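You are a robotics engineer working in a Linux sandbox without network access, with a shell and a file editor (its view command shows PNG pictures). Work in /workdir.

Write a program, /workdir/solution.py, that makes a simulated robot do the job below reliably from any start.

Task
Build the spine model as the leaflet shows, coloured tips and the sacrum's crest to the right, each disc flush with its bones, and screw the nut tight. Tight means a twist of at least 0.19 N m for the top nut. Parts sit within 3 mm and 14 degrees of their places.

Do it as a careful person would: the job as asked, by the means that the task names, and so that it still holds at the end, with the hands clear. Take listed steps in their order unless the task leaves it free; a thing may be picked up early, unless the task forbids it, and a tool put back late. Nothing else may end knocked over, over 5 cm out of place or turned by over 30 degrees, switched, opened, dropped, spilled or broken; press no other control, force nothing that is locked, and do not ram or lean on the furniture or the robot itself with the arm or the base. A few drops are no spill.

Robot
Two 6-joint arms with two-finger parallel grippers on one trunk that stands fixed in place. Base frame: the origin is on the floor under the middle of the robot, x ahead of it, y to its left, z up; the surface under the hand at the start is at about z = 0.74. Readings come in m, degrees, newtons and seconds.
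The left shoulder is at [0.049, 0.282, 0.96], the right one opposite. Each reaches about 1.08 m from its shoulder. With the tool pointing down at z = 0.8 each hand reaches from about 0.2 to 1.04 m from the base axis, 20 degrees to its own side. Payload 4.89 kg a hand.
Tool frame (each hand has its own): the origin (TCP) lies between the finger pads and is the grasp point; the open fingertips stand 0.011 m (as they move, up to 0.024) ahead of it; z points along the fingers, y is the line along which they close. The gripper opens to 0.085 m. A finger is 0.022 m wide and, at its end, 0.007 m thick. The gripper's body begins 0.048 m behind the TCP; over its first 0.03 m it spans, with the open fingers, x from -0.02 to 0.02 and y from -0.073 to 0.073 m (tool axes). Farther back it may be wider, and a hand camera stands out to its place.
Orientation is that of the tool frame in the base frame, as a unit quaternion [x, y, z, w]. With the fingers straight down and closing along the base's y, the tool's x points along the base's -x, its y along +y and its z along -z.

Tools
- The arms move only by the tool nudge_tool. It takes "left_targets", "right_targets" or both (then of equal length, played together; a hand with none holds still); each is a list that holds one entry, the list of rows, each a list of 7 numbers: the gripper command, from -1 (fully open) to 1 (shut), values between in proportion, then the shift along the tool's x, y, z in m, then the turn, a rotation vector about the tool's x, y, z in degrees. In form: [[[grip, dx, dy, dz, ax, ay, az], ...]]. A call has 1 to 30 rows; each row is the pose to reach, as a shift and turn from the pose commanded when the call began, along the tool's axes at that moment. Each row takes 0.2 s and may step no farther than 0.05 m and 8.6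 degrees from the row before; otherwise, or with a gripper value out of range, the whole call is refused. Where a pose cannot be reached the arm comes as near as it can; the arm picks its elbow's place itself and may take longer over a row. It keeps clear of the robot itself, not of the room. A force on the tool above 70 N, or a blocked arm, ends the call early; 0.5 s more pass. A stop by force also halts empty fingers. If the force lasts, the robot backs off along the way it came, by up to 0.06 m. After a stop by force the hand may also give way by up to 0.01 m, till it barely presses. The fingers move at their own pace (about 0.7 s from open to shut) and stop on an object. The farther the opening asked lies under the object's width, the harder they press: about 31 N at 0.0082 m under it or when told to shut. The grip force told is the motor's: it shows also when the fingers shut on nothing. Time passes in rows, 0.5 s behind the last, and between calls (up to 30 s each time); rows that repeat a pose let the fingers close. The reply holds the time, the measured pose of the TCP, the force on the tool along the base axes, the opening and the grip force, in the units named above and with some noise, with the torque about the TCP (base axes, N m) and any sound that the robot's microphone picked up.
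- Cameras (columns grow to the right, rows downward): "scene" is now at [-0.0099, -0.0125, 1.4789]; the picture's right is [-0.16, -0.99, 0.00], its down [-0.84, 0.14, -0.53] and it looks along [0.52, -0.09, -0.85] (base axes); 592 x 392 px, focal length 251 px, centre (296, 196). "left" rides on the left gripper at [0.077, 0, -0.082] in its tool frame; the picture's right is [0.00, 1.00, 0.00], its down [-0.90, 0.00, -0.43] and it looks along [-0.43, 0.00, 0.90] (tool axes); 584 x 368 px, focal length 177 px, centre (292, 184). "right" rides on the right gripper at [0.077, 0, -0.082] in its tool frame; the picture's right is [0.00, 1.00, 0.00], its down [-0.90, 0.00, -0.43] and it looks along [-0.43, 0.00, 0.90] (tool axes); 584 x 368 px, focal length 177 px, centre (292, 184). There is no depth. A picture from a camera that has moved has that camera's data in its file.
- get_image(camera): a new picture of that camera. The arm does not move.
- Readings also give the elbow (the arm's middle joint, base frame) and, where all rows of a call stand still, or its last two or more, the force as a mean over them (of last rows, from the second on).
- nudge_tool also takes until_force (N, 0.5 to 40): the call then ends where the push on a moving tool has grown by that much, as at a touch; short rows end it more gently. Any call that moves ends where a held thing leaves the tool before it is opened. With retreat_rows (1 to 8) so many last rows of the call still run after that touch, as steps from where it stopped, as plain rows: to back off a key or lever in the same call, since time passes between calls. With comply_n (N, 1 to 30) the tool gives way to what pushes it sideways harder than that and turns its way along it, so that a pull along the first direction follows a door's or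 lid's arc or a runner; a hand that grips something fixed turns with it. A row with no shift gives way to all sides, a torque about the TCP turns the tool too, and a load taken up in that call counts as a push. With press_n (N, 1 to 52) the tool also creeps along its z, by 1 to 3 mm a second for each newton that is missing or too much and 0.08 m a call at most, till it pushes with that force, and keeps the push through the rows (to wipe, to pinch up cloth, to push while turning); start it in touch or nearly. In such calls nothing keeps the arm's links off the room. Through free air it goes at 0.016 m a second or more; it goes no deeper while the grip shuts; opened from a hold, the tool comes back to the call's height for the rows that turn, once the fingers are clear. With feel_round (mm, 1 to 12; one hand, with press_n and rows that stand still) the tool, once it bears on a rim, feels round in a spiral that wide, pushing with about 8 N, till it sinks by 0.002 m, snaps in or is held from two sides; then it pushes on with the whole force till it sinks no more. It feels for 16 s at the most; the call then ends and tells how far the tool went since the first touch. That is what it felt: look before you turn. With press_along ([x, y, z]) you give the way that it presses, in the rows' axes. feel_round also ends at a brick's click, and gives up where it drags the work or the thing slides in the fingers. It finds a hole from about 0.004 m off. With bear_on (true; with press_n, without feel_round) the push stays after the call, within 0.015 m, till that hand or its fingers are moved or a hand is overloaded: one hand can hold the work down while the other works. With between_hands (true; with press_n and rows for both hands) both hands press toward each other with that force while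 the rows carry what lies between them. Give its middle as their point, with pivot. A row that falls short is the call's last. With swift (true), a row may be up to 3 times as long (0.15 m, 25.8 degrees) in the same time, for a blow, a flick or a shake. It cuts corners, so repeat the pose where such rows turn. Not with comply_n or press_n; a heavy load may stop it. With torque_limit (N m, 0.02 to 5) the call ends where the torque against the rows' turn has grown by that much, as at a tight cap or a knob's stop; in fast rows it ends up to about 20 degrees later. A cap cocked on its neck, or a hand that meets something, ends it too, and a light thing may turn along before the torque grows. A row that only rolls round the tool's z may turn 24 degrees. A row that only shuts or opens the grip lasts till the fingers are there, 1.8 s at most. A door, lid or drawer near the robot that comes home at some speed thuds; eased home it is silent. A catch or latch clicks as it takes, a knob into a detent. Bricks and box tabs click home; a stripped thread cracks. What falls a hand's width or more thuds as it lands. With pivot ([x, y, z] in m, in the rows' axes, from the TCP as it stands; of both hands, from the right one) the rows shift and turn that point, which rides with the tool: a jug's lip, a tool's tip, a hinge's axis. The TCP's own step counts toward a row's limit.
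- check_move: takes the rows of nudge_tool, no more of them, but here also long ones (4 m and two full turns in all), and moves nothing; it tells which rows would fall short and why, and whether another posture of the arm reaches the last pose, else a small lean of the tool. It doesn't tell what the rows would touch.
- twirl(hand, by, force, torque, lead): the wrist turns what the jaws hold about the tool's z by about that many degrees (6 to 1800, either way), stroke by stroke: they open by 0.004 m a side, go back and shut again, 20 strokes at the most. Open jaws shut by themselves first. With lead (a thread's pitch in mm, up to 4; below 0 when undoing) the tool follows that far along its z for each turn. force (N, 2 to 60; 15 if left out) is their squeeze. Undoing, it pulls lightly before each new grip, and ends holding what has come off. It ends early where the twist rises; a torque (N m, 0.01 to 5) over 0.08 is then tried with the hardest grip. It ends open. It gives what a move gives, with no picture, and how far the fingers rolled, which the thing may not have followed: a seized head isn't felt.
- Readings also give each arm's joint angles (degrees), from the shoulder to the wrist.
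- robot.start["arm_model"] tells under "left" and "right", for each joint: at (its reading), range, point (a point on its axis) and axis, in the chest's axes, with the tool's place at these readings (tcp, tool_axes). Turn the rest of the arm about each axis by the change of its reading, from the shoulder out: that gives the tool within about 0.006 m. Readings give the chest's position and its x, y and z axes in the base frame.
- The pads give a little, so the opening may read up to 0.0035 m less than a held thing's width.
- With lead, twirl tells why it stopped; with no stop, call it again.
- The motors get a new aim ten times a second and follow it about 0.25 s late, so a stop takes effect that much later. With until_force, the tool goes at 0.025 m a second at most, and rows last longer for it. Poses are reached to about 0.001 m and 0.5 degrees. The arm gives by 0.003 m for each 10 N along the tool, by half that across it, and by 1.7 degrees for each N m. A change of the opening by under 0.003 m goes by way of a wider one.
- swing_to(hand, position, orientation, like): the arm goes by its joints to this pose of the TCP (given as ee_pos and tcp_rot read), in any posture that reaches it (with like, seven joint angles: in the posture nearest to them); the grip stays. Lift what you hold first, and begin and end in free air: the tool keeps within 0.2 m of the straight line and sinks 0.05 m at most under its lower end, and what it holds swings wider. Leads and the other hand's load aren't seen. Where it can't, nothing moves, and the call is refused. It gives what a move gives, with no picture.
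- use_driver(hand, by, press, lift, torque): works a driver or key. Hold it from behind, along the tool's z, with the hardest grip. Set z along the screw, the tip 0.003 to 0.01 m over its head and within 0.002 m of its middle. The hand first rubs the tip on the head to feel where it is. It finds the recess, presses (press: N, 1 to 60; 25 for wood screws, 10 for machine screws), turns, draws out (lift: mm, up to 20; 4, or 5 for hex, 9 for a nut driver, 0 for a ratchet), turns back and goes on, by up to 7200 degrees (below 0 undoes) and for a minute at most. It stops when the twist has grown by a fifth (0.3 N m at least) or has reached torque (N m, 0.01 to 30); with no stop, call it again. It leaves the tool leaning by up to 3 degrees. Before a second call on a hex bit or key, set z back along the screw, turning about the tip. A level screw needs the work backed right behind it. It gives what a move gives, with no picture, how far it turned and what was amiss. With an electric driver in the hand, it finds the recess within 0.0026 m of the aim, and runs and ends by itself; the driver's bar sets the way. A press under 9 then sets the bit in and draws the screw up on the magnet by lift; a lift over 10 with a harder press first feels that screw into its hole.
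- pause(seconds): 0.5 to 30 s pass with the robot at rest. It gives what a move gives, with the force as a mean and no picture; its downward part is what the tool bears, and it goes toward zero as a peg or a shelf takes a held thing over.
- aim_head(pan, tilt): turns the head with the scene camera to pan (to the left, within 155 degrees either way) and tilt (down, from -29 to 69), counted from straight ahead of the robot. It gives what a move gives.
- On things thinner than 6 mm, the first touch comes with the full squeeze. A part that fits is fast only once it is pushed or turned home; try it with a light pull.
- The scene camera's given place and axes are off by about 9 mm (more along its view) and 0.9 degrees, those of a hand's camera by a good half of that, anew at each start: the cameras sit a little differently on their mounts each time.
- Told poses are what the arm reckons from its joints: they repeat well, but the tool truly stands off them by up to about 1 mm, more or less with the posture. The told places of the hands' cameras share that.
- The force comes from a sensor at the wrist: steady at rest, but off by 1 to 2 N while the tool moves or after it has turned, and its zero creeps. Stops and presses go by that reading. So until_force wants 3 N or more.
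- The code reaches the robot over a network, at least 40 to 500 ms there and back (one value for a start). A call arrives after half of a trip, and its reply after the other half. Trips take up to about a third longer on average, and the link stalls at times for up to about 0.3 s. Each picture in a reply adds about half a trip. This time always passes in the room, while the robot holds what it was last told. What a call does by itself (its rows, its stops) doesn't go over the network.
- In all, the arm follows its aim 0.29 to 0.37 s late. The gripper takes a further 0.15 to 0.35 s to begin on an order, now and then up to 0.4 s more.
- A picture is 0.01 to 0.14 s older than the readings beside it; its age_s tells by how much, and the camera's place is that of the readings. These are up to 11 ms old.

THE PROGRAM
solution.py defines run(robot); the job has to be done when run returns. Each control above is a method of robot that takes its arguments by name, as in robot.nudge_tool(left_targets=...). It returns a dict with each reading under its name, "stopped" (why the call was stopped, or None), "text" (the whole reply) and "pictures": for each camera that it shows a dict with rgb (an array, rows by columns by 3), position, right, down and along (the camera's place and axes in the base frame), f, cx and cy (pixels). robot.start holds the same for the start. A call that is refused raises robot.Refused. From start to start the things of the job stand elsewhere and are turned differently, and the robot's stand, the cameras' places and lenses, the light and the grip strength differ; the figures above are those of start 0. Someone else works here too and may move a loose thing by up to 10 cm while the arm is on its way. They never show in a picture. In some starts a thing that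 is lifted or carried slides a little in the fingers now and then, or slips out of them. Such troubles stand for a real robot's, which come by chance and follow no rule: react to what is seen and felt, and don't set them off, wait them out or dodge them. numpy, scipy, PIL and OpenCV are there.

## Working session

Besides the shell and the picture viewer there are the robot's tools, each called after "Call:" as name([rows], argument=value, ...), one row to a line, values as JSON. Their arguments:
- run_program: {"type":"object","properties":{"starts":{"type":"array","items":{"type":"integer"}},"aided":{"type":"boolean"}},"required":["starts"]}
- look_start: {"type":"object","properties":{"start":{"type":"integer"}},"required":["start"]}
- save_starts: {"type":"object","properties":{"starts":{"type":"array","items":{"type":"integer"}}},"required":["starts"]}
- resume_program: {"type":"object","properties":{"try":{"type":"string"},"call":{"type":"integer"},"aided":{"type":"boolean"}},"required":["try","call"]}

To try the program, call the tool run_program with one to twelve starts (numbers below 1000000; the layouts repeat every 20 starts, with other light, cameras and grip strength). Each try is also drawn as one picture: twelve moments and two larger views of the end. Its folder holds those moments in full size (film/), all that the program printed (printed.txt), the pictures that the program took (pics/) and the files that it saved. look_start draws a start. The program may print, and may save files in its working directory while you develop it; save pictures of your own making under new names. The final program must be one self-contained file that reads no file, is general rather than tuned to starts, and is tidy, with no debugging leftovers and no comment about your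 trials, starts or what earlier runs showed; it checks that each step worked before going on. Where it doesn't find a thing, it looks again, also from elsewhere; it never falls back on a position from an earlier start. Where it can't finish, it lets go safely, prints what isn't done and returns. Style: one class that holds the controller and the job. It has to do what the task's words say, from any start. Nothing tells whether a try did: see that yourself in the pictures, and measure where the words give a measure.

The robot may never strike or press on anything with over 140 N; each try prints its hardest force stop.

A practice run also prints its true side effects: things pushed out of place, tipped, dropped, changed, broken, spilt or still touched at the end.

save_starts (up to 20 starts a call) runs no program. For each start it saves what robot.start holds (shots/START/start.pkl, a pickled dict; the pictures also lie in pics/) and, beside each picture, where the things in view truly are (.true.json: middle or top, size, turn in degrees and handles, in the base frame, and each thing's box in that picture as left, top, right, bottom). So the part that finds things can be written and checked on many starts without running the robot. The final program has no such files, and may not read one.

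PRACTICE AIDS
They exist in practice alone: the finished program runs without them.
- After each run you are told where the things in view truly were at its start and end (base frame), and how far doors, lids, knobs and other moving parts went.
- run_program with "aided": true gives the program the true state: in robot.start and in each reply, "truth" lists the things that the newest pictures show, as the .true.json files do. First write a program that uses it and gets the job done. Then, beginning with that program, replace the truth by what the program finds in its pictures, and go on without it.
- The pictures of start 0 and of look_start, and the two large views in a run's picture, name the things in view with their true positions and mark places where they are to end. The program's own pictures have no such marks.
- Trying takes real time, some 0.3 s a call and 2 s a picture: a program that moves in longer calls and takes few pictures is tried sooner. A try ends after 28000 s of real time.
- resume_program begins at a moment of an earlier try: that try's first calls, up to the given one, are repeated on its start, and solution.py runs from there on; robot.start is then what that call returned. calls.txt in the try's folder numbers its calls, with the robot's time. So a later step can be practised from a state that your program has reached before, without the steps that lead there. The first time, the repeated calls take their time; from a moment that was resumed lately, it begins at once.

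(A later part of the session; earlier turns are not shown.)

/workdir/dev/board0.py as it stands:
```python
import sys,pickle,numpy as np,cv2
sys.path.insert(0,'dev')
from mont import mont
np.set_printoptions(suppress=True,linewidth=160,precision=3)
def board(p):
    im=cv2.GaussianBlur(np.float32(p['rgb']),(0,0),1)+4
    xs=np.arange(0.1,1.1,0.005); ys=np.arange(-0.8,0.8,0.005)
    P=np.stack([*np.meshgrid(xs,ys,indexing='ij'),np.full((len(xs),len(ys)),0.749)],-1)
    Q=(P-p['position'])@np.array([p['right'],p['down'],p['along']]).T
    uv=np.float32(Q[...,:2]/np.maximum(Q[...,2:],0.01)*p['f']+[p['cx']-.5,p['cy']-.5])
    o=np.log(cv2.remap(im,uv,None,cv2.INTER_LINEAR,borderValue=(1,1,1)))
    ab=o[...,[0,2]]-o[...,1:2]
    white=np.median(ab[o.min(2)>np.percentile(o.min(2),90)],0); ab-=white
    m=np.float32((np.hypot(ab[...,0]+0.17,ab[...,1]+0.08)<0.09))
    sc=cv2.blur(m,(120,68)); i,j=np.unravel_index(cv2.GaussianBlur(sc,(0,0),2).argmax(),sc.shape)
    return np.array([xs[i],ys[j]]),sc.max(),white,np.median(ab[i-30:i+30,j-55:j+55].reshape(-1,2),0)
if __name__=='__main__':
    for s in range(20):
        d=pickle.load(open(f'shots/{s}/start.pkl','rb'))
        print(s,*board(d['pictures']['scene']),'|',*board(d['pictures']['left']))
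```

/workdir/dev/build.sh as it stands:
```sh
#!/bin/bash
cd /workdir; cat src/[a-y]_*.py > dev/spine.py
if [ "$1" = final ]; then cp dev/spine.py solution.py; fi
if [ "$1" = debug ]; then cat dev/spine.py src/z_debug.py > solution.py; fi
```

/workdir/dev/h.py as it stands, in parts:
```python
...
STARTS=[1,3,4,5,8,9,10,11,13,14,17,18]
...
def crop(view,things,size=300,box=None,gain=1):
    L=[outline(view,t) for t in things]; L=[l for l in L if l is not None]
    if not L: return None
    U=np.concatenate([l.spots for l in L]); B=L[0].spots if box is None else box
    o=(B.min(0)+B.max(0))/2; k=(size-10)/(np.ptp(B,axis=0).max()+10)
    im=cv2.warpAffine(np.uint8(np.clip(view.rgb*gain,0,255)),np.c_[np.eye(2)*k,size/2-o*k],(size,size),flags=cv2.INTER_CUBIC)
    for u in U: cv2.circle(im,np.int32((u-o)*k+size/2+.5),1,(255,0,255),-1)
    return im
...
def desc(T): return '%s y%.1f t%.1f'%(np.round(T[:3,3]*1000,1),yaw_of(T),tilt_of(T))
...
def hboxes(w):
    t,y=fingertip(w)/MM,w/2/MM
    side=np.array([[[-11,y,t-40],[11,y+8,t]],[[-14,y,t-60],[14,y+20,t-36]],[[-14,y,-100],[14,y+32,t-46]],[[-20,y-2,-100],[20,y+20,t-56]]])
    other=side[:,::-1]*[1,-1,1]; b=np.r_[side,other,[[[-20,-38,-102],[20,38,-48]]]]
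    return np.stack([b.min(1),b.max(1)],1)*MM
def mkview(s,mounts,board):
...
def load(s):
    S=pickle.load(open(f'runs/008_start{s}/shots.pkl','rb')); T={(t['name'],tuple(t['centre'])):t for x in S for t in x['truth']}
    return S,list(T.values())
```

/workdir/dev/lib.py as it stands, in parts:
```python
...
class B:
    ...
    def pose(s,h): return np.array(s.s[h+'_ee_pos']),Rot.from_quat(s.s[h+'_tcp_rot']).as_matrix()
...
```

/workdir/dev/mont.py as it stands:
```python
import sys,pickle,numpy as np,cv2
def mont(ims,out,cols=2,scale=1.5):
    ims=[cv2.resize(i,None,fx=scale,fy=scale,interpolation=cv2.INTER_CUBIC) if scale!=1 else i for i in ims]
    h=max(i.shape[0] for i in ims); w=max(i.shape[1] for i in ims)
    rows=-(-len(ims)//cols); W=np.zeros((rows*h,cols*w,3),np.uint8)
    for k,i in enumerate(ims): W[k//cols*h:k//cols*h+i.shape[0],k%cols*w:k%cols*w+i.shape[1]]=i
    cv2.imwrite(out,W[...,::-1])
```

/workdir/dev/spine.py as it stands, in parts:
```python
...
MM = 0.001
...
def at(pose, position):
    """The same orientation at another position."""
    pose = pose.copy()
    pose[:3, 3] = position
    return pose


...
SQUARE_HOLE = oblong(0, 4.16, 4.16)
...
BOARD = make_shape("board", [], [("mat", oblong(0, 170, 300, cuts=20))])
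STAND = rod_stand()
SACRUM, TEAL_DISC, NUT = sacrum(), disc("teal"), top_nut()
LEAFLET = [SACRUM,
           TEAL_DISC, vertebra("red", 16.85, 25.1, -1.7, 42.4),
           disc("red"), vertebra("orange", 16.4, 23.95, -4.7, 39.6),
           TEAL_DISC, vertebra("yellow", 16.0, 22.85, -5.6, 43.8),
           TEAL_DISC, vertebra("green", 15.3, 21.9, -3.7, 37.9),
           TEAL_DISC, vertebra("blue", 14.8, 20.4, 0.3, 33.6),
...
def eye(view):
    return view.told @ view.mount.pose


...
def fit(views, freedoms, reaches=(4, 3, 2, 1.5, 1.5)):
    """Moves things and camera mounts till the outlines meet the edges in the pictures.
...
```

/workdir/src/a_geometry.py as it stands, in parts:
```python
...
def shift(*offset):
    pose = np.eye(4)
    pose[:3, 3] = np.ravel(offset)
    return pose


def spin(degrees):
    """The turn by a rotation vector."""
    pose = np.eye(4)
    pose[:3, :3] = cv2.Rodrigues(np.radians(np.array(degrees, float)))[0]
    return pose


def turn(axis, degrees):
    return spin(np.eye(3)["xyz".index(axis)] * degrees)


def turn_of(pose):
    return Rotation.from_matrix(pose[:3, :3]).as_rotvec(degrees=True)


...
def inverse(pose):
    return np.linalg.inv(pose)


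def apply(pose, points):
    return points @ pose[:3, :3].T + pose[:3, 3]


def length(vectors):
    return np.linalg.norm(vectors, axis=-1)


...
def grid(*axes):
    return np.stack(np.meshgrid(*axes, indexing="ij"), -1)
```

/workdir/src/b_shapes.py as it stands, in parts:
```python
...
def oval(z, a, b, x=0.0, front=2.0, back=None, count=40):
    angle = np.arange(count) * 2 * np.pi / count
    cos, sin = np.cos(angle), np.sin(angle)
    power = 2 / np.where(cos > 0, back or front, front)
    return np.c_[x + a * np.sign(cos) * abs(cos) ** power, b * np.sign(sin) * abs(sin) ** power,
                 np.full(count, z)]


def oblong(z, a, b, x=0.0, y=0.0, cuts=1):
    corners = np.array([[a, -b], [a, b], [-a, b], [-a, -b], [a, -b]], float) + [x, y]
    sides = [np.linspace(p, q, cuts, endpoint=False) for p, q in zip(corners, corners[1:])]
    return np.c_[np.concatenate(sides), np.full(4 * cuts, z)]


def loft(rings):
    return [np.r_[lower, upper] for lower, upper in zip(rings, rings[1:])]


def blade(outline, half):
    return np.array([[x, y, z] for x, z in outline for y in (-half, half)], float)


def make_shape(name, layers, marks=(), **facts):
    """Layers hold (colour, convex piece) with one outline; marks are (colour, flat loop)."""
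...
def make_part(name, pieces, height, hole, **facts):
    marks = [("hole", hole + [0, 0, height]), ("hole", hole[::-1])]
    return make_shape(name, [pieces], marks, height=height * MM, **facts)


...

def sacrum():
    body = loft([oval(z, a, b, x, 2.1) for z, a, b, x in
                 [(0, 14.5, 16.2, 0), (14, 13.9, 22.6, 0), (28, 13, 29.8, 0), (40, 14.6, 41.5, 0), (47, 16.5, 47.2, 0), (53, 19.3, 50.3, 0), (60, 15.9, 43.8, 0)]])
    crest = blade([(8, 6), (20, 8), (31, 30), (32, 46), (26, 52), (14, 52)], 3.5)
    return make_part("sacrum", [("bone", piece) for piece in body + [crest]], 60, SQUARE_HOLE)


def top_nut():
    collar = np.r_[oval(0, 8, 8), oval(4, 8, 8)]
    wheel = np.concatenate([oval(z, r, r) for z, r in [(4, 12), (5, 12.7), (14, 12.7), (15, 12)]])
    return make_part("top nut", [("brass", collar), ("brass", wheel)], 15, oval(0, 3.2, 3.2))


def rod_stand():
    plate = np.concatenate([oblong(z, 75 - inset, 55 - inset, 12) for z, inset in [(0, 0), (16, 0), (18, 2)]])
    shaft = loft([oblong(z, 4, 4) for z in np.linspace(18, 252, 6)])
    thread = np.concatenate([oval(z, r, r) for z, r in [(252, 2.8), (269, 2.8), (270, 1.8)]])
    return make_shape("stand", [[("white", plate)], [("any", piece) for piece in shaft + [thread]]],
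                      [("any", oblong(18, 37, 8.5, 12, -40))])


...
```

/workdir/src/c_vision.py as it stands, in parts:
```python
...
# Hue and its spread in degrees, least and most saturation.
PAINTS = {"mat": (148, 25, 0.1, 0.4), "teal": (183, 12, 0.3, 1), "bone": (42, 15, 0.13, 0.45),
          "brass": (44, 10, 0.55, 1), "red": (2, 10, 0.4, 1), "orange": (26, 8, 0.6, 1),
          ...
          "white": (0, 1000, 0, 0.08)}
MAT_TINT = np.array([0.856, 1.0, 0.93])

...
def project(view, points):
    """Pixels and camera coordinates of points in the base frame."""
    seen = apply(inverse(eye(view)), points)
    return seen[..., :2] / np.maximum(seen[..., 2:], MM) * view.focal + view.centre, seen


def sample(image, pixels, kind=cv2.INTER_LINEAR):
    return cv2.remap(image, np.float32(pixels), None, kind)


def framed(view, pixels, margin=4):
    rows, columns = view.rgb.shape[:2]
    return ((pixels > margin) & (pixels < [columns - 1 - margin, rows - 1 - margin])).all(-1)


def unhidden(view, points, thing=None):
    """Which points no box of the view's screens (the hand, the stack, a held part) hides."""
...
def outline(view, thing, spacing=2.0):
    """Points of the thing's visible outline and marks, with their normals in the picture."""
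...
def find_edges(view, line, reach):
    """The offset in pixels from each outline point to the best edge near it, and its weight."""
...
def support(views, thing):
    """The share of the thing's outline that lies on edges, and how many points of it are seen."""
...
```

View /workdir/pics/m1.png

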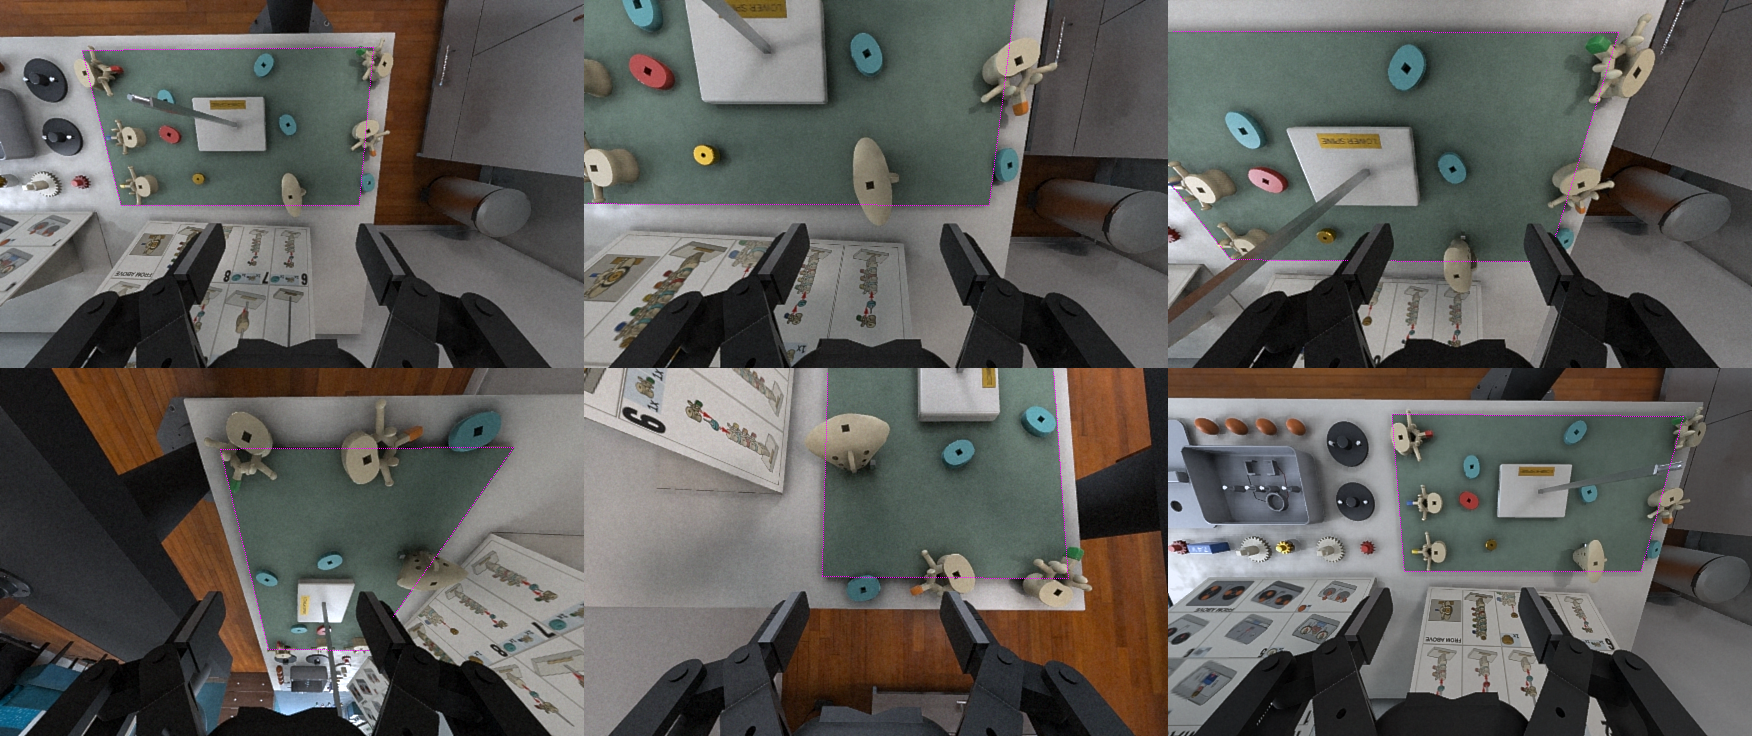

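```bash
cd /workdir && cat > dev/t2.py <<'E'
from h import *
from collections import defaultdict
OFF={'red':22,'ora':19,'yel':18,'gre':20,'blu':24,'mod':8}
def shape_of(t,V):
    n=t['name']
    if 'vertebra' in n: return [x for x in LEAFLET if x.name==n.split('-')[0]+' vertebra'][0]
    if n=='spinal disc':
        px=project(V[0],np.array([t['centre']]))[0][0]; px2=project(V[5],np.array([t['centre']]))[0][0]
        c=sum(cv2.getRectSubPix(v.rgb,(9,9),tuple(p)).mean((0,1)) for v,p in((V[0],px),(V[5],px2)))
        return LEAFLET[3] if c[0]>c[1] else TEAL_DISC
    return {'model sacrum':SACRUM,'top nut':NUT,'rod stand':STAND}.get(n)
def truepose(t):
    T=shift(*t['centre'][:2],t['foot_top_z'][0] if t['tilt']==0 else t['centre'][2]-t['size'][2]/2)@turn('z',t['yaw'])
    return T@shift(-OFF.get(t['name'][:3],12 if t['name']=='rod stand' else 0)*MM,0,0)
def setup(s):
    S,T=load(s); st=[t for t in T if t['name']=='rod stand'][0]
    board=Record(shape=BOARD,held=None,pose=shift(st['centre'][0]+.02,st['centre'][1],0.749))
    mounts={h:Record(pose=np.eye(4)) for h in('left','right')}
    V=[mkview(x,mounts,board) for x in S[:10]]
    M=[(m,[5,5,5,.5,.5,.5]) for m in mounts.values()]
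    fit(V,[(board,[3,3,.01,.01,.01,5])]+M,(8,6,4,3,2,1.5))
    th=[Record(shape=shape_of(t,V),held=None,pose=truepose(t),truth=t) for t in T if shape_of(t,V) and t['tilt']==0]
    F=[(t,[5,5,.02,.02,.02,5]) for t in th]
    fit(V,F,(3,2)); fit(V,F+M+[(board,[3,3,.01,.01,.01,5])],(2,1.5,1.5))
    return V,th,board,mounts
if __name__=='__main__':
    C=defaultdict(list); ALL={}
    for s in STARTS:
        V,th,board,mounts=setup(s); ALL[s]=([(t.shape.name,t.pose) for t in th],board.pose,{h:m.pose for h,m in mounts.items()})
        for t in th:
            if s in(1,): print(t.shape.name,desc(inverse(truepose(t.truth))@t.pose),'%.2f %d'%support(V,t))
        for t in th+[board]:
            for v in V:
                l=outline(v,t)
                if l is None or length(eye(v)[:3,3]-t.pose[:3,3])>.4: continue
                c=sample(cv2.GaussianBlur(v.rgb,(0,0),.6),(l.spots-l.normals*2.5)[None]); hsv=cv2.cvtColor(c,cv2.COLOR_RGB2HSV)[0]
                for k in set(l.colours): C[k].extend(hsv[l.colours==k])
    pickle.dump(ALL,open('dev/fits008.pkl','wb'))
    for k,c in C.items():
        c=np.array(c); 
        if k in('red','orange'): c[:,0]=(c[:,0]+180)%360-180
        q=np.percentile(c,[5,15,50,85,95],axis=0).T; print(k,len(c),q[0].round(),q[1].round(2),q[2].round())
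E
time python dev/t2.py
```

```text
sacrum [1.8 0.5 0. ] y0.1 t0.0 0.49 1053
teal disc [ 0.1 -0.4  0. ] y-0.4 t0.0 0.75 364
red vertebra [0.4 0.4 0. ] y-0.0 t0.0 0.79 1055
red disc [-0.3  0.6  0. ] y-2.3 t0.0 0.87 434
orange vertebra [ 0.1 -0.3  0. ] y0.3 t0.0 0.75 879
teal disc [-0.5  0.   0. ] y2.5 t0.0 0.81 470
yellow vertebra [-0.3  0.5  0. ] y0.1 t0.0 0.80 1177
teal disc [0.2 0.1 0. ] y0.1 t0.0 0.79 457
green vertebra [0.1 0.6 0. ] y-0.2 t0.0 0.66 1085
blue vertebra [-0.2  0.4  0. ] y-0.3 t0.0 0.77 1042
top nut [-0.8  0.2  0. ] y-0.8 t0.0 0.76 263
stand [-0.2  0.5  0.1] y0.0 t0.0 0.79 3054
hole 6354 [  3.  34.  43. 185. 189.] [0.19 0.28 0.5  0.78 0.94] [ 12.  20.  45.  92. 122.]
bone 39097 [37. 40. 44. 52. 69.] [0.11 0.14 0.18 0.22 0.25] [ 62.  87. 137. 177. 193.]
teal 9327 [180. 185. 189. 190. 192.] [0.33 0.37 0.41 0.44 0.48] [ 49.  67. 129. 153. 167.]
red 3453 [-2.  1.  3.  5.  7.] [0.39 0.52 0.64 0.69 0.73] [ 58.  82. 142. 161. 174.]
orange 565 [24. 26. 27. 29. 32.] [0.4  0.55 0.68 0.75 0.79] [ 66.  79. 135. 176. 189.]
yellow 620 [48. 49. 51. 54. 56.] [0.35 0.53 0.69 0.77 0.82] [ 78.  98. 154. 182. 197.]
green 551 [ 71. 117. 131. 134. 135.] [0.17 0.29 0.44 0.52 0.57] [ 46.  59. 102. 150. 179.]
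blue 765 [182. 218. 220. 222. 224.] [0.13 0.44 0.65 0.71 0.74] [ 61.  82. 128. 155. 173.]
brass 1662 [41. 42. 44. 50. 54.] [0.6  0.68 0.75 0.84 0.89] [ 43.  51.  90. 124. 178.]
white 10192 [ 37.  84. 174. 217. 252.] [0.01 0.01 0.03 0.08 0.14] [ 66.  84. 137. 178. 191.]
any 11746 [ 24.  41. 103. 192. 232.] [0.01 0.02 0.09 0.69 0.73] [ 71.  79. 100. 138. 251.]
mat 21832 [ 41.  67. 147. 156. 163.] [0.11 0.12 0.14 0.18 0.24] [ 63.  80. 101. 123. 156.]
real	0m14.913s
user	0m14.973s
sys	0m0.087s
```

```bash
cd /workdir && python - <<'E'
import re
s=open('src/c_vision.py').read()
a=s.index('PAINTS = '); b=s.index('MAT_TINT')
s=s[:a]+'''PAINTS = {"mat": (150, 25, 0.11, 0.25), "teal": (188, 12, 0.3, 0.6), "bone": (48, 22, 0.13, 0.33),
          "brass": (45, 10, 0.58, 1), "red": (3, 10, 0.42, 1), "orange": (27, 8, 0.5, 1),
          "yellow": (51, 8, 0.5, 1), "green": (131, 15, 0.4, 1), "blue": (220, 12, 0.45, 1),
          "white": (0, 1000, 0, 0.05)}
'''+s[b:]
open('src/c_vision.py','w').write(s)
E
dev/build.sh; cat > dev/t3.py <<'E'
from t2 import *
from scipy.spatial import cKDTree
def shapefit(make,P,items,reaches=(4,3,2,2,1.5,1.5),prior=0.5,sig=(3,3,.02,.02,.02,3)):
    P=dict(P); P0=dict(P); keys=list(P)
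    for reach in reaches:
        sh=make(P); alt=[make({**P,k:P[k]+0.2}) for k in keys]
        n=len(keys); H=np.eye(n)*prior**2; g=prior**2*np.array([P0[k]-P[k] for k in keys]); E=[]
        for th,V in items:
            th.shape=sh; fit(V,[(th,sig)],(reach,)); A=[];B=[]
            for v in V:
                l=outline(v,th)
                if l is None: continue
                d,w=find_edges(v,l,reach); E.extend(d[w>.3]); w=np.sqrt(w/(1+(4*d/reach)**2)); J=[]
                for o in [Record(shape=a,held=th.held,pose=th.pose) for a in alt]+[Record(shape=sh,held=th.held,pose=th.pose@at(spin(e[3:]*.2),e[:3]*.2*MM)) for e in np.eye(6)]:
                    m=outline(v,o,0.4)
                    if m is None: J.append(0*d); continue
                    dist,i=cKDTree(np.c_[m.spots,m.normals]).query(np.c_[l.spots,l.normals]); J.append(((m.spots[i]-l.spots)*l.normals).sum(1)*5*(dist<.8))
                A.append(np.array(J).T*w[:,None]); B.append(d*w)
            if not A: continue
            A=np.concatenate(A);B=np.concatenate(B); M=A.T@A; b=A.T@B; K=np.linalg.inv(M[n:,n:]+np.diag(.5/np.array(sig)**2))
            H+=M[:n,:n]-M[:n,n:]@K@M[n:,:n]; g+=b[:n]-M[:n,n:]@K@b[n:]
        for k,x in zip(keys,np.linalg.solve(H,g)): P[k]+=x
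        print('med %.3f'%np.median(np.abs(E)),end=' ')
    print({k:round(float(v),1) for k,v in P.items()})
    for th,V in items: th.shape=make(P); fit(V,[(th,sig)],(1.5,))
    return P
if __name__=='__main__':
    D=[setup(s) for s in STARTS[:8]]
    near=lambda V,t,r:[v for v in V if length(eye(v)[:3,3]-t.pose[:3,3])<r]
    items=[(t,near(V,t,.33)) for V,th,_,_ in D for t in th if t.shape is SACRUM]
    # start 0 close-ups
    S=[x for r in('003','004') for x in pickle.load(open(f'runs/{r}_start0/shots.pkl','rb')) if x['cam']!='scene']+pickle.load(open('runs/007_start0/shots.pkl','rb'))[:2]
    T=list({(t['name'],tuple(t['centre'])):t for x in S for t in x['truth']}.values()); st=[t for t in T if t['name']=='rod stand'][0]
    board=Record(shape=BOARD,held=None,pose=shift(st['centre'][0]+.02,st['centre'][1],0.749)); mounts={h:Record(pose=np.eye(4)) for h in('left','right')}
    V=[mkview(x,mounts,board) for x in S]; M=[(m,[5,5,5,.5,.5,.5]) for m in mounts.values()]
    fit(V,[(board,[3,3,.01,.01,.01,5])]+M,(8,6,4,3,2))
    th=[Record(shape=shape_of(t,V),held=None,pose=truepose(t)) for t in T if 'vert' in t['name'] or t['name'] in('model sacrum','rod stand')]
    fit(V,[(t,[3,3,.02,.02,.02,5]) for t in th+[board] if t.shape not in (SACRUM,STAND)]+M,(3,2,1.5)) if 0 else fit(V,[(t,[3,3,.02,.02,.02,5]) for t in th+[board] if t.shape is not SACRUM]+M,(3,2,1.5))
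    sac=[t for t in th if t.shape is SACRUM][0]; stand=[t for t in th if t.shape is STAND][0]
    items.append((sac,near(V,sac,.3)))
    ZS=[0,14,28,40,47,53,60]
    def mk(P):
        body=loft([oval(z if z not in (53,47) else P[f'z{z}'],P[f'a{z}'],P[f'b{z}'],P[f'x{z}'],P['e']/10,P['eb']/10) for z in ZS])
        crest=blade([(8,P['cz0']),(P['cx1'],P['cz1']),(P['cx2'],P['cz2']),(P['cx3'],P['cz3']),(P['cx4'],P['cz4']),(14,P['cz5'])],P['h'])
        return make_part('sacrum',[('bone',p) for p in body+[crest]],60,SQUARE_HOLE)
    P=dict(e=21,eb=21,cz0=6,cx1=20,cz1=8,cx2=31,cz2=30,cx3=32,cz3=46,cx4=26,cz4=52,cz5=52,h=3.5,z53=53,z47=47)
    for z,a,b in zip(ZS,[13,14,15.5,17,18,18.5,17.5],[16,23,31,41,47,50,45]): P.update({f'a{z}':a,f'b{z}':b,f'x{z}':2})
    shapefit(mk,P,items,reaches=(4,3,3,2,2,1.5,1.5,1.5))
    print([desc(inverse(truepose(t.truth))@t.pose) for t,_ in items[:-1]])
    ims=[crop(v,[sac]) for v in sorted(items[-1][1],key=lambda v:length(eye(v)[:3,3]-sac.pose[:3,3]))]
    ims=[i for i in ims if i is not None][:8]
    def mks(P):
        plate=np.concatenate([oblong(z,P['a']-i-c,P['b']-i-(P['c']-c),P['px'],P['py']) for z,i in[(0,P['i']),(P['r'],0),(18-P['r'],0),(18,P['i'])] for c in(0,P['c'])])
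        shaft=loft([oblong(z,P['s'],P['s']) for z in np.linspace(18,P['sz'],6)])
        thread=np.concatenate([oval(z,r,r) for z,r in[(P['sz'],P['tr']),(P['tz']-1,P['tr']),(P['tz'],P['tr']-1)]])
        return make_shape('stand',[[('white',plate)],[('any',p) for p in shaft+[thread]]],[('any',oblong(P['lz'],P['la'],P['lb'],P['lx'],P['ly']))])
    it2=[(t,V_) for V_,th_,_,_ in D for t in th_ if t.shape is STAND]+[(stand,V)]
    shapefit(mks,dict(a=75,b=55,c=1.5,px=12,py=0,i=2,r=2,s=4,sz=252,tr=2.8,tz=270,lz=18,la=37,lb=8.5,lx=12,ly=-40),it2,reaches=(3,2,1.5,1.5))
    top=apply(stand.pose,np.array([[0,0,.235],[0,0,.275],[.015,.015,.26],[-.015,-.015,.26]]))
    vs=[v for v in V if framed(v,project(v,top)[0]).all() and unhidden(v,top).all()]
    ims+=[crop(v,[stand],box=project(v,top)[0]) for v in vs[:4]]
    mont(ims,'pics/m1.png',6,1)
E
time python dev/t3.py
```

```text
med 0.991 med 0.562 med 0.441 med 0.363 med 0.311 med 0.267 med 0.260 med 0.249 {'e': 20.8, 'eb': 21.6, 'cz0': 5.6, 'cx1': 20.1, 'cz1': 7.2, 'cx2': 32.2, 'cz2': 29.4, 'cx3': 32.4, 'cz3': 47.9, 'cx4': 26.4, 'cz4': 52.9, 'cz5': 52.1, 'h': 3.5, 'z53': 53.6, 'z47': 44.8, 'a0': 13.5, 'b0': 16.1, 'x0': 1.8, 'a14': 13.0, 'b14': 23.7, 'x14': 2.6, 'a28': 14.0, 'b28': 30.8, 'x28': 3.5, 'a40': 16.0, 'b40': 42.5, 'x40': 3.3, 'a47': 18.7, 'b47': 47.2, 'x47': 4.4, 'a53': 19.8, 'b53': 50.2, 'x53': 2.4, 'a60': 17.6, 'b60': 40.9, 'x60': 0.6}
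['[ 0.1  0.7 -0. ] y-0.1 t0.0', '[ 0.9 -0.4  0. ] y0.6 t0.0', '[-0.4 -0.6  0. ] y0.0 t0.0', '[-0.5 -1.2  0. ] y0.5 t0.0', '[ 0.6  0.4 -0. ] y0.2 t0.0', '[-1.7 -0.7 -0. ] y0.4 t0.0', '[-0.  -0.5  0. ] y0.2 t0.0', '[0.1 1.4 0. ] y-0.5 t0.0']
med 0.280 med 0.249 med 0.240 med 0.234 {'a': 74.6, 'b': 55.0, 'c': 2.1, 'px': 12.2, 'py': -0.0, 'i': 1.9, 'r': 2.3, 's': 3.9, 'sz': 252.0, 'tr': 2.8, 'tz': 269.9, 'lz': 18.3, 'la': 37.6, 'lb': 8.9, 'lx': 11.9, 'ly': -40.1}
real	1m9.563s
user	1m12.951s
sys	0m0.357s
```

View /workdir/pics/m1.png

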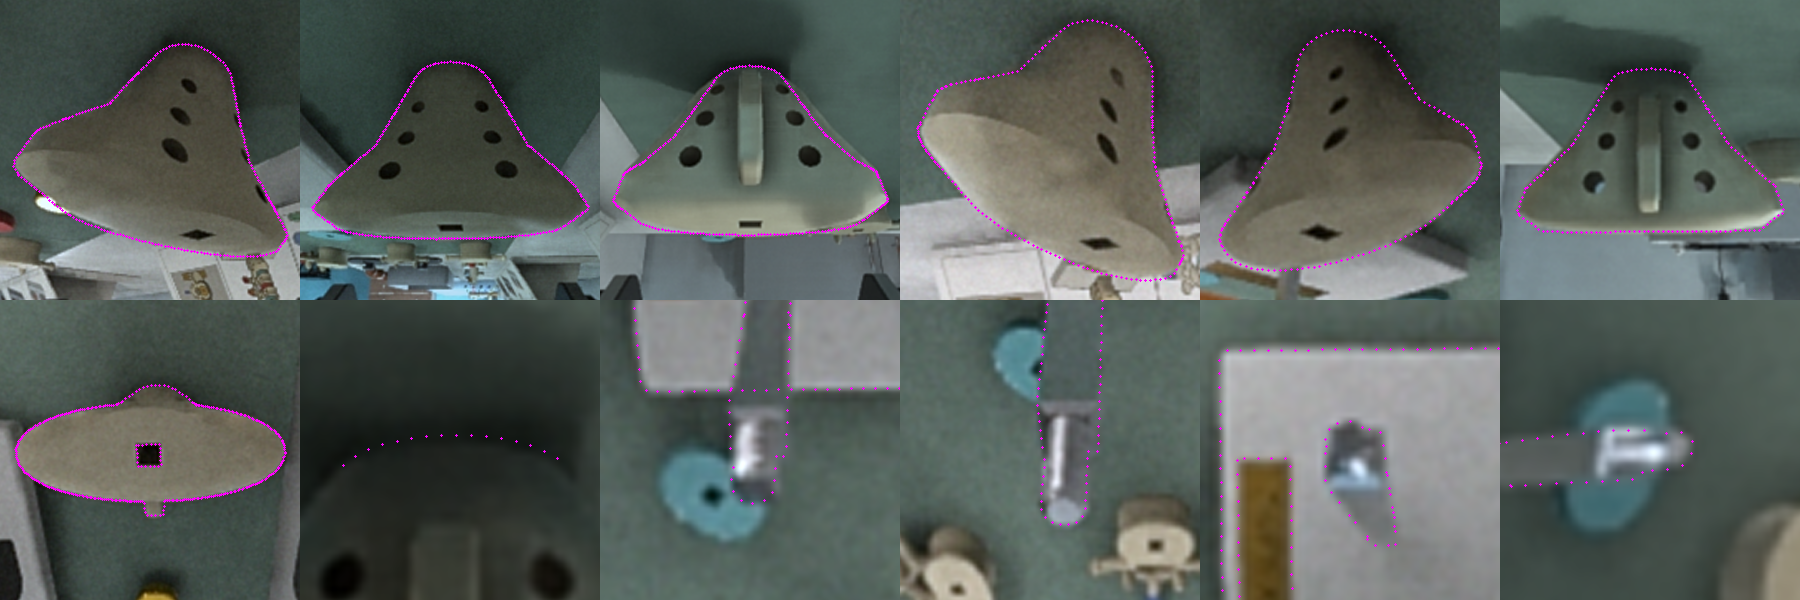

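```bash
cd /workdir && python - <<'E'
s=open('src/b_shapes.py').read()
a=s.index('def sacrum'); b=s.index('def top_nut')
s=s[:a]+'''def sacrum():
    sections = [(0, 13.5, 16.1, 1.8), (14, 13, 23.7, 2.6), (28, 14, 31.5, 3.5), (40, 16, 42.5, 3.3),
                (44.8, 18.7, 47.2, 4.4), (53.6, 19.8, 50.2, 2.4), (60, 17.6, 40.9, 0.6)]
    body = loft([oval(*section, 2.08, 2.16) for section in sections])
    crest = blade([(8, 5.6), (20.1, 7.2), (32.2, 29.4), (32.4, 47.9), (26.4, 52.9), (14, 52.1)], 3.5)
    return make_part("sacrum", [("bone", piece) for piece in body + [crest]], 60, SQUARE_HOLE)


'''+s[b:]
s=s.replace('''[oblong(z, 75 - inset, 55 - inset, 12) for z, inset in [(0, 0), (16, 0), (18, 2)]])''','''[oblong(z, 74.8 - inset, 55 - inset, 12)
                            for z, inset in [(0, 2), (2.3, 0), (15.7, 0), (18, 2)]])''').replace('oblong(18, 37, 8.5, 12, -40)','oblong(18.3, 37.6, 8.9, 12, -40)').replace('oblong(z, 4, 4)','oblong(z, 3.95, 3.95)')
open('src/b_shapes.py','w').write(s)
E
dev/build.sh; cat > dev/t4.py <<'E'
from t3 import *
D=[setup(s) for s in STARTS]
def mk(P):
    pad=np.array([[x*P['x'],y,z] for x in(-1,1) for y,z in[(P['y0'],P['t']),(P['y1'],P['t1']),(P['y0'],-22),(P['y2'],-22)]])
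    rest=np.array([[x*20,y,z] for x in(-1,1) for y,z in[(36,-30),(70,-30),(36,-50),(70,-50)]])
    return make_shape('f',[[('hole',pad),('hole',pad*[1,-1,1])]])
items=[]
for V,th,b,m in D:
    for W in(V[:5],V[5:]):
        t=Record(shape=None,held='x',pose=np.eye(4)); items.append((t,W))
        for v in W: v.screens=[((),v.tool,np.array([[[0,-.1,-.1],[.0125,.1,-.0205]]]))]
print([v.w for v in items[0][1]])
P=shapefit(mk,dict(x=11,y0=42.6,y1=49.6,y2=49.6,t=10.5,t1=10.5),items,reaches=(3,2,1.5,1.5),sig=(1,1,1,.01,.01,.01))
O=np.array([t.pose[:3,3]*1000 for t,_ in items]); print(O.T.round(1),O.std(0))
ims=[]
for t,W in items[:4]:
    for sgn in(-1,1): ims.append(crop(W[0],[t],box=np.array([[292+sgn*55,215],[292+sgn*135,300]]),gain=1.6))
for k in(0,1):
    v=items[k][1][0]; im=np.uint8(np.clip(v.rgb*1.8,0,255)); 
    v.screens=[((),v.tool,hboxes(v.w))]; G=grid(np.arange(584.),np.arange(368.)).reshape(-1,2); P=apply(eye(v),np.c_[(G-v.centre)/v.focal,np.ones(len(G))])
    M=np.uint8(~unhidden(v,P).reshape(584,368).T); cv2.drawContours(im,cv2.findContours(M.copy(),cv2.RETR_LIST,cv2.CHAIN_APPROX_NONE)[0],-1,(255,0,255)); ims+=[im[68:,:300],im[68:,284:]]
mont(ims,'pics/m1.png',6,1)
E
time python dev/t4.py
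```

```text
[0.0852, 0.0852, 0.0852, 0.0852, 0.0852]
med 1.040 med 0.758 med 0.572 med 0.556 {'x': 10.0, 'y0': 42.8, 'y1': 50.6, 'y2': 54.3, 't': 10.7, 't1': 11.1}
[[ 0.3  0.1  0.4  0.5  0.5  0.2  1.   0.5  0.3  0.3  0.5  0.8  0.5  0.6  0.3  0.4  0.2  0.5  0.6  0.5  0.3  0.2  0.4  0.5]
 [ 0.6  0.1 -0.1 -0.3 -0.1 -0.4  0.7 -0.2 -0.  -0.2 -0.5 -0.8 -0.4 -0.5  0.4  0.1  0.2  0.3  0.5  0.   0.1  0.2 -0.1 -0.3]
 [-0.3 -0.1 -0.1 -0.3 -1.1 -0.9 -1.3 -0.2 -0.7 -0.1 -0.4 -0.9 -0.6 -0.8 -0.6 -0.7 -0.9 -0.2 -1.4 -0.4 -1.1 -0.9 -1.  -1. ]] [0.188 0.368 0.388]
real	0m17.819s
user	0m17.779s
sys	0m0.396s
```

View /workdir/pics/m1.png

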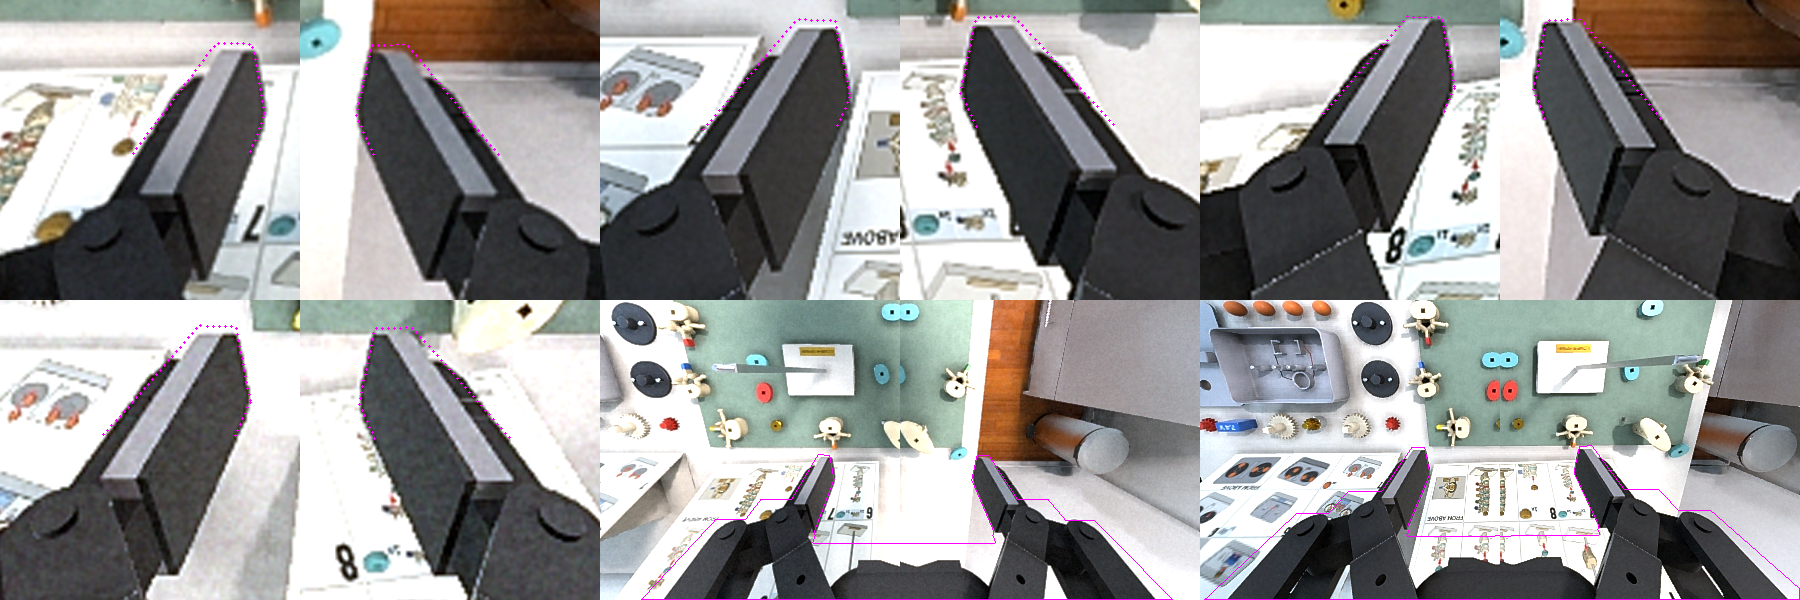

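```bash
cd /workdir && cat > dev/t4.py <<'E'
from t3 import *
D=[setup(s) for s in STARTS]
def mk(P):
    face=np.array([[P['x'],P['y0'],P['t']],[-P['x'],P['y0'],P['t']],[-P['x'],P['y0'],-27],[P['x'],P['y0'],-27]],float)
    edge=np.array([[P['x'],P['y0'],P['t']],[P['x'],P['y0'],-27],[P['x'],P['y1'],-27],[P['x'],P['y1'],P['t']]],float)
    return make_shape('f',[],[('any',m) for f in(face,edge) for m in (f,f[::-1]*[1,-1,1])])
items=[]
for V,th,b,m in D:
    for W in(V[:5],V[5:]):
        t=Record(shape=None,held='x',pose=np.eye(4)); items.append((t,W))
        for v in W: v.screens=[((t,),*v.screens[0][1:]),((),v.tool,np.array([[[-.012,-.1,-.1],[.0125,.1,-.025]]]))]
P=shapefit(mk,dict(x=11,y0=42.6,y1=49.,t=10),items,reaches=(3,2,1.5,1.5),sig=(.2,.2,.2,.01,.01,.01))
for t,W in items: fit(W,[(t,(5,5,5,.01,.01,.01))],(1.5,1.5))
O=np.array([t.pose[:3,3]*1000 for t,_ in items]); print(O.T.round(1),O.mean(0),O.std(0))
ims=[]
for t,W in items[:3]:
    for sgn in(-1,1): ims.append(crop(W[0],[t],box=np.array([[292+sgn*55,215],[292+sgn*135,300]]),gain=1.6))
mont(ims,'pics/m1.png',6,1)
for V,th,board,mounts in D:
    M=[(m,[5,5,5,.5,.5,.5]) for m in mounts.values()]; out=[]
    pads=Record(shape=mk(P),held='x',pose=shift(O.mean(0)*MM))
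    for v in V: v.screens[0]=((pads,),*v.screens[0][1:])
    for extra in([],[(pads,[.001]*6)]):
        fit(V,[(t,[5,5,5,.02,.02,5]) for t in th+[board]]+M+extra,(2,1.5,1.5,1.5))
        out+=[board.pose[2,3]*1000,np.median([t.pose[2,3]*1000 for t in th])]
    print(np.round(out,1))
E
time python dev/t4.py
```

```text
med 1.044 med 0.634 med 0.511 med 0.471 {'x': 10.1, 'y0': 44.0, 'y1': 49.7, 't': 10.8}
[[ 0.2  0.1  0.9  1.   1.1  0.3  1.   0.9  0.3  0.4 -0.1  0.5  0.8  0.9  0.8  1.   0.7  0.6  0.6  0.9  0.8  0.5  0.5  0.6]
 [ 0.8  0.1  0.  -0.3 -0.1 -0.5  0.4 -0.1  0.  -0.3 -0.2 -0.8 -0.5 -0.5  0.4  0.2  0.4  0.3  0.6  0.   0.1  0.2 -0.  -0.3]
 [ 1.6  1.3  1.4  1.5  1.2  1.1  0.5  1.2  1.5  1.6  0.9  0.9  1.2  1.   0.5  1.4  1.2  2.   0.2  1.3  1.   1.   1.   0.8]] [ 0.635 -0.002  1.135] [0.315 0.372 0.378]
[747.7 749.4 748.2 749.9]
[748.1 749.9 748.3 750.1]
[747.8 748.5 748.3 748.9]
[746.8 748.8 747.  749.1]
[748.2 749.7 748.4 749.9]
[748.  749.6 748.1 749.8]
[748.  749.6 748.1 749.8]
[747.7 749.8 748.  750.1]
[748.1 749.7 748.4 750.1]
[747.6 749.1 747.8 749.4]
[747.8 749.4 748.1 749.6]
[747.8 749.  748.  749.3]
real	0m42.597s
user	0m42.574s
sys	0m0.204s
```

View /workdir/pics/m1.png

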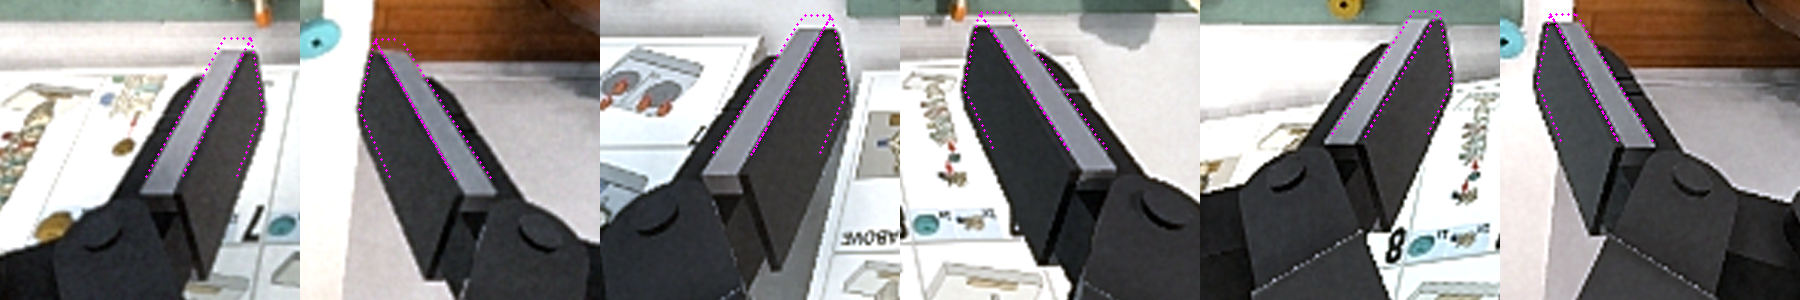

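```bash
cd /workdir && cat > dev/t4.py <<'E'
from t3 import *
D=[setup(s) for s in STARTS]
for V,th,board,mounts in D:
    M=[(m,[5,5,5,.5,.5,.5]) for m in mounts.values()]
    for t in th: t.pose[2,3]-=0.0001
    fit(V,[(t,[5,5,.02,.02,.02,5]) for t in th if t.shape is not SACRUM]+M,(2,1.5,1.5,1.5))
P=shapefit(lambda P:make_shape("board", [], [("mat", oblong(0, P['a'],P['b'], cuts=20))]),dict(a=170,b=300),[(b,V) for V,_,b,_ in D],reaches=(2,1.5,1.5),sig=(3,3,3,.02,.02,3))
print(np.array([b.pose[2,3]*1000 for V,_,b,_ in D]))
near=lambda V,t,r:[v for v in V if length(eye(v)[:3,3]-t.pose[:3,3])<r]
for sh in LEAFLET[:5]+LEAFLET[6::2]+[NUT,STAND]:
    O=[]
    for V,th,_,_ in D:
        for t in th:
            if t.shape is sh and abs(t.pose[2,3]-.749)<.002:
                T0=t.pose.copy(); fit(near(V,t,.4),[(t,[5,5,5,5,5,5])],(2,1.5,1.5)); d=inverse(T0)@t.pose; O.append([*d[:3,3]*1000,*turn_of(d),support(V,t)[0]])
    print(sh.name,len(O),np.median(O,0).round(2),np.std(O,0).round(2),np.min(O,0)[-1].round(2))
E
time python dev/t4.py
```

```text
med 0.329 med 0.259 med 0.248 {'a': 169.9, 'b': 299.7}
[747.218 747.236 748.361 746.916 747.445 747.378 747.327 746.891 747.335 747.517 747.39  747.911]
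sacrum 12 [-0.27  0.05 -0.64 -0.06  0.15  0.    0.72] [0.26 0.33 0.2  0.28 0.35 0.09 0.04] 0.66
teal disc 40 [ 0.04  0.01  0.08  0.15 -0.08 -0.01  0.78] [0.1  0.1  0.19 0.56 0.82 0.35 0.05] 0.53
red vertebra 12 [ 0.04  0.04  0.03  0.   -0.01 -0.07  0.77] [0.13 0.08 0.18 0.31 0.41 0.07 0.02] 0.74
red disc 12 [-0.03 -0.06  0.25 -0.52  0.24 -0.19  0.84] [0.14 0.16 0.26 1.15 0.91 0.35 0.03] 0.78
orange vertebra 10 [-0.03  0.11  0.21  0.32  0.32 -0.03  0.79] [0.08 0.08 0.23 0.37 0.26 0.07 0.03] 0.71
yellow vertebra 11 [-0.08 -0.05  0.22 -0.06  0.26  0.02  0.79] [0.1  0.14 0.16 0.34 0.26 0.07 0.04] 0.72
green vertebra 10 [-0.16 -0.02  0.42  0.02  0.52 -0.    0.74] [0.14 0.09 0.13 0.2  0.47 0.09 0.04] 0.67
blue vertebra 12 [-0.07  0.    0.29  0.15  0.42  0.03  0.8 ] [0.09 0.12 0.2  0.35 0.38 0.1  0.02] 0.74
top nut 12 [ 0.13  0.13  0.07  1.4  -0.79  0.2   0.78] [0.36 0.32 0.27 1.96 2.3  0.41 0.03] 0.75
stand 12 [-0.01  0.01 -0.08  0.    0.   -0.    0.86] [0.05 0.03 0.07 0.02 0.03 0.02 0.02] 0.82
real	0m32.357s
user	0m32.364s
sys	0m0.176s
```

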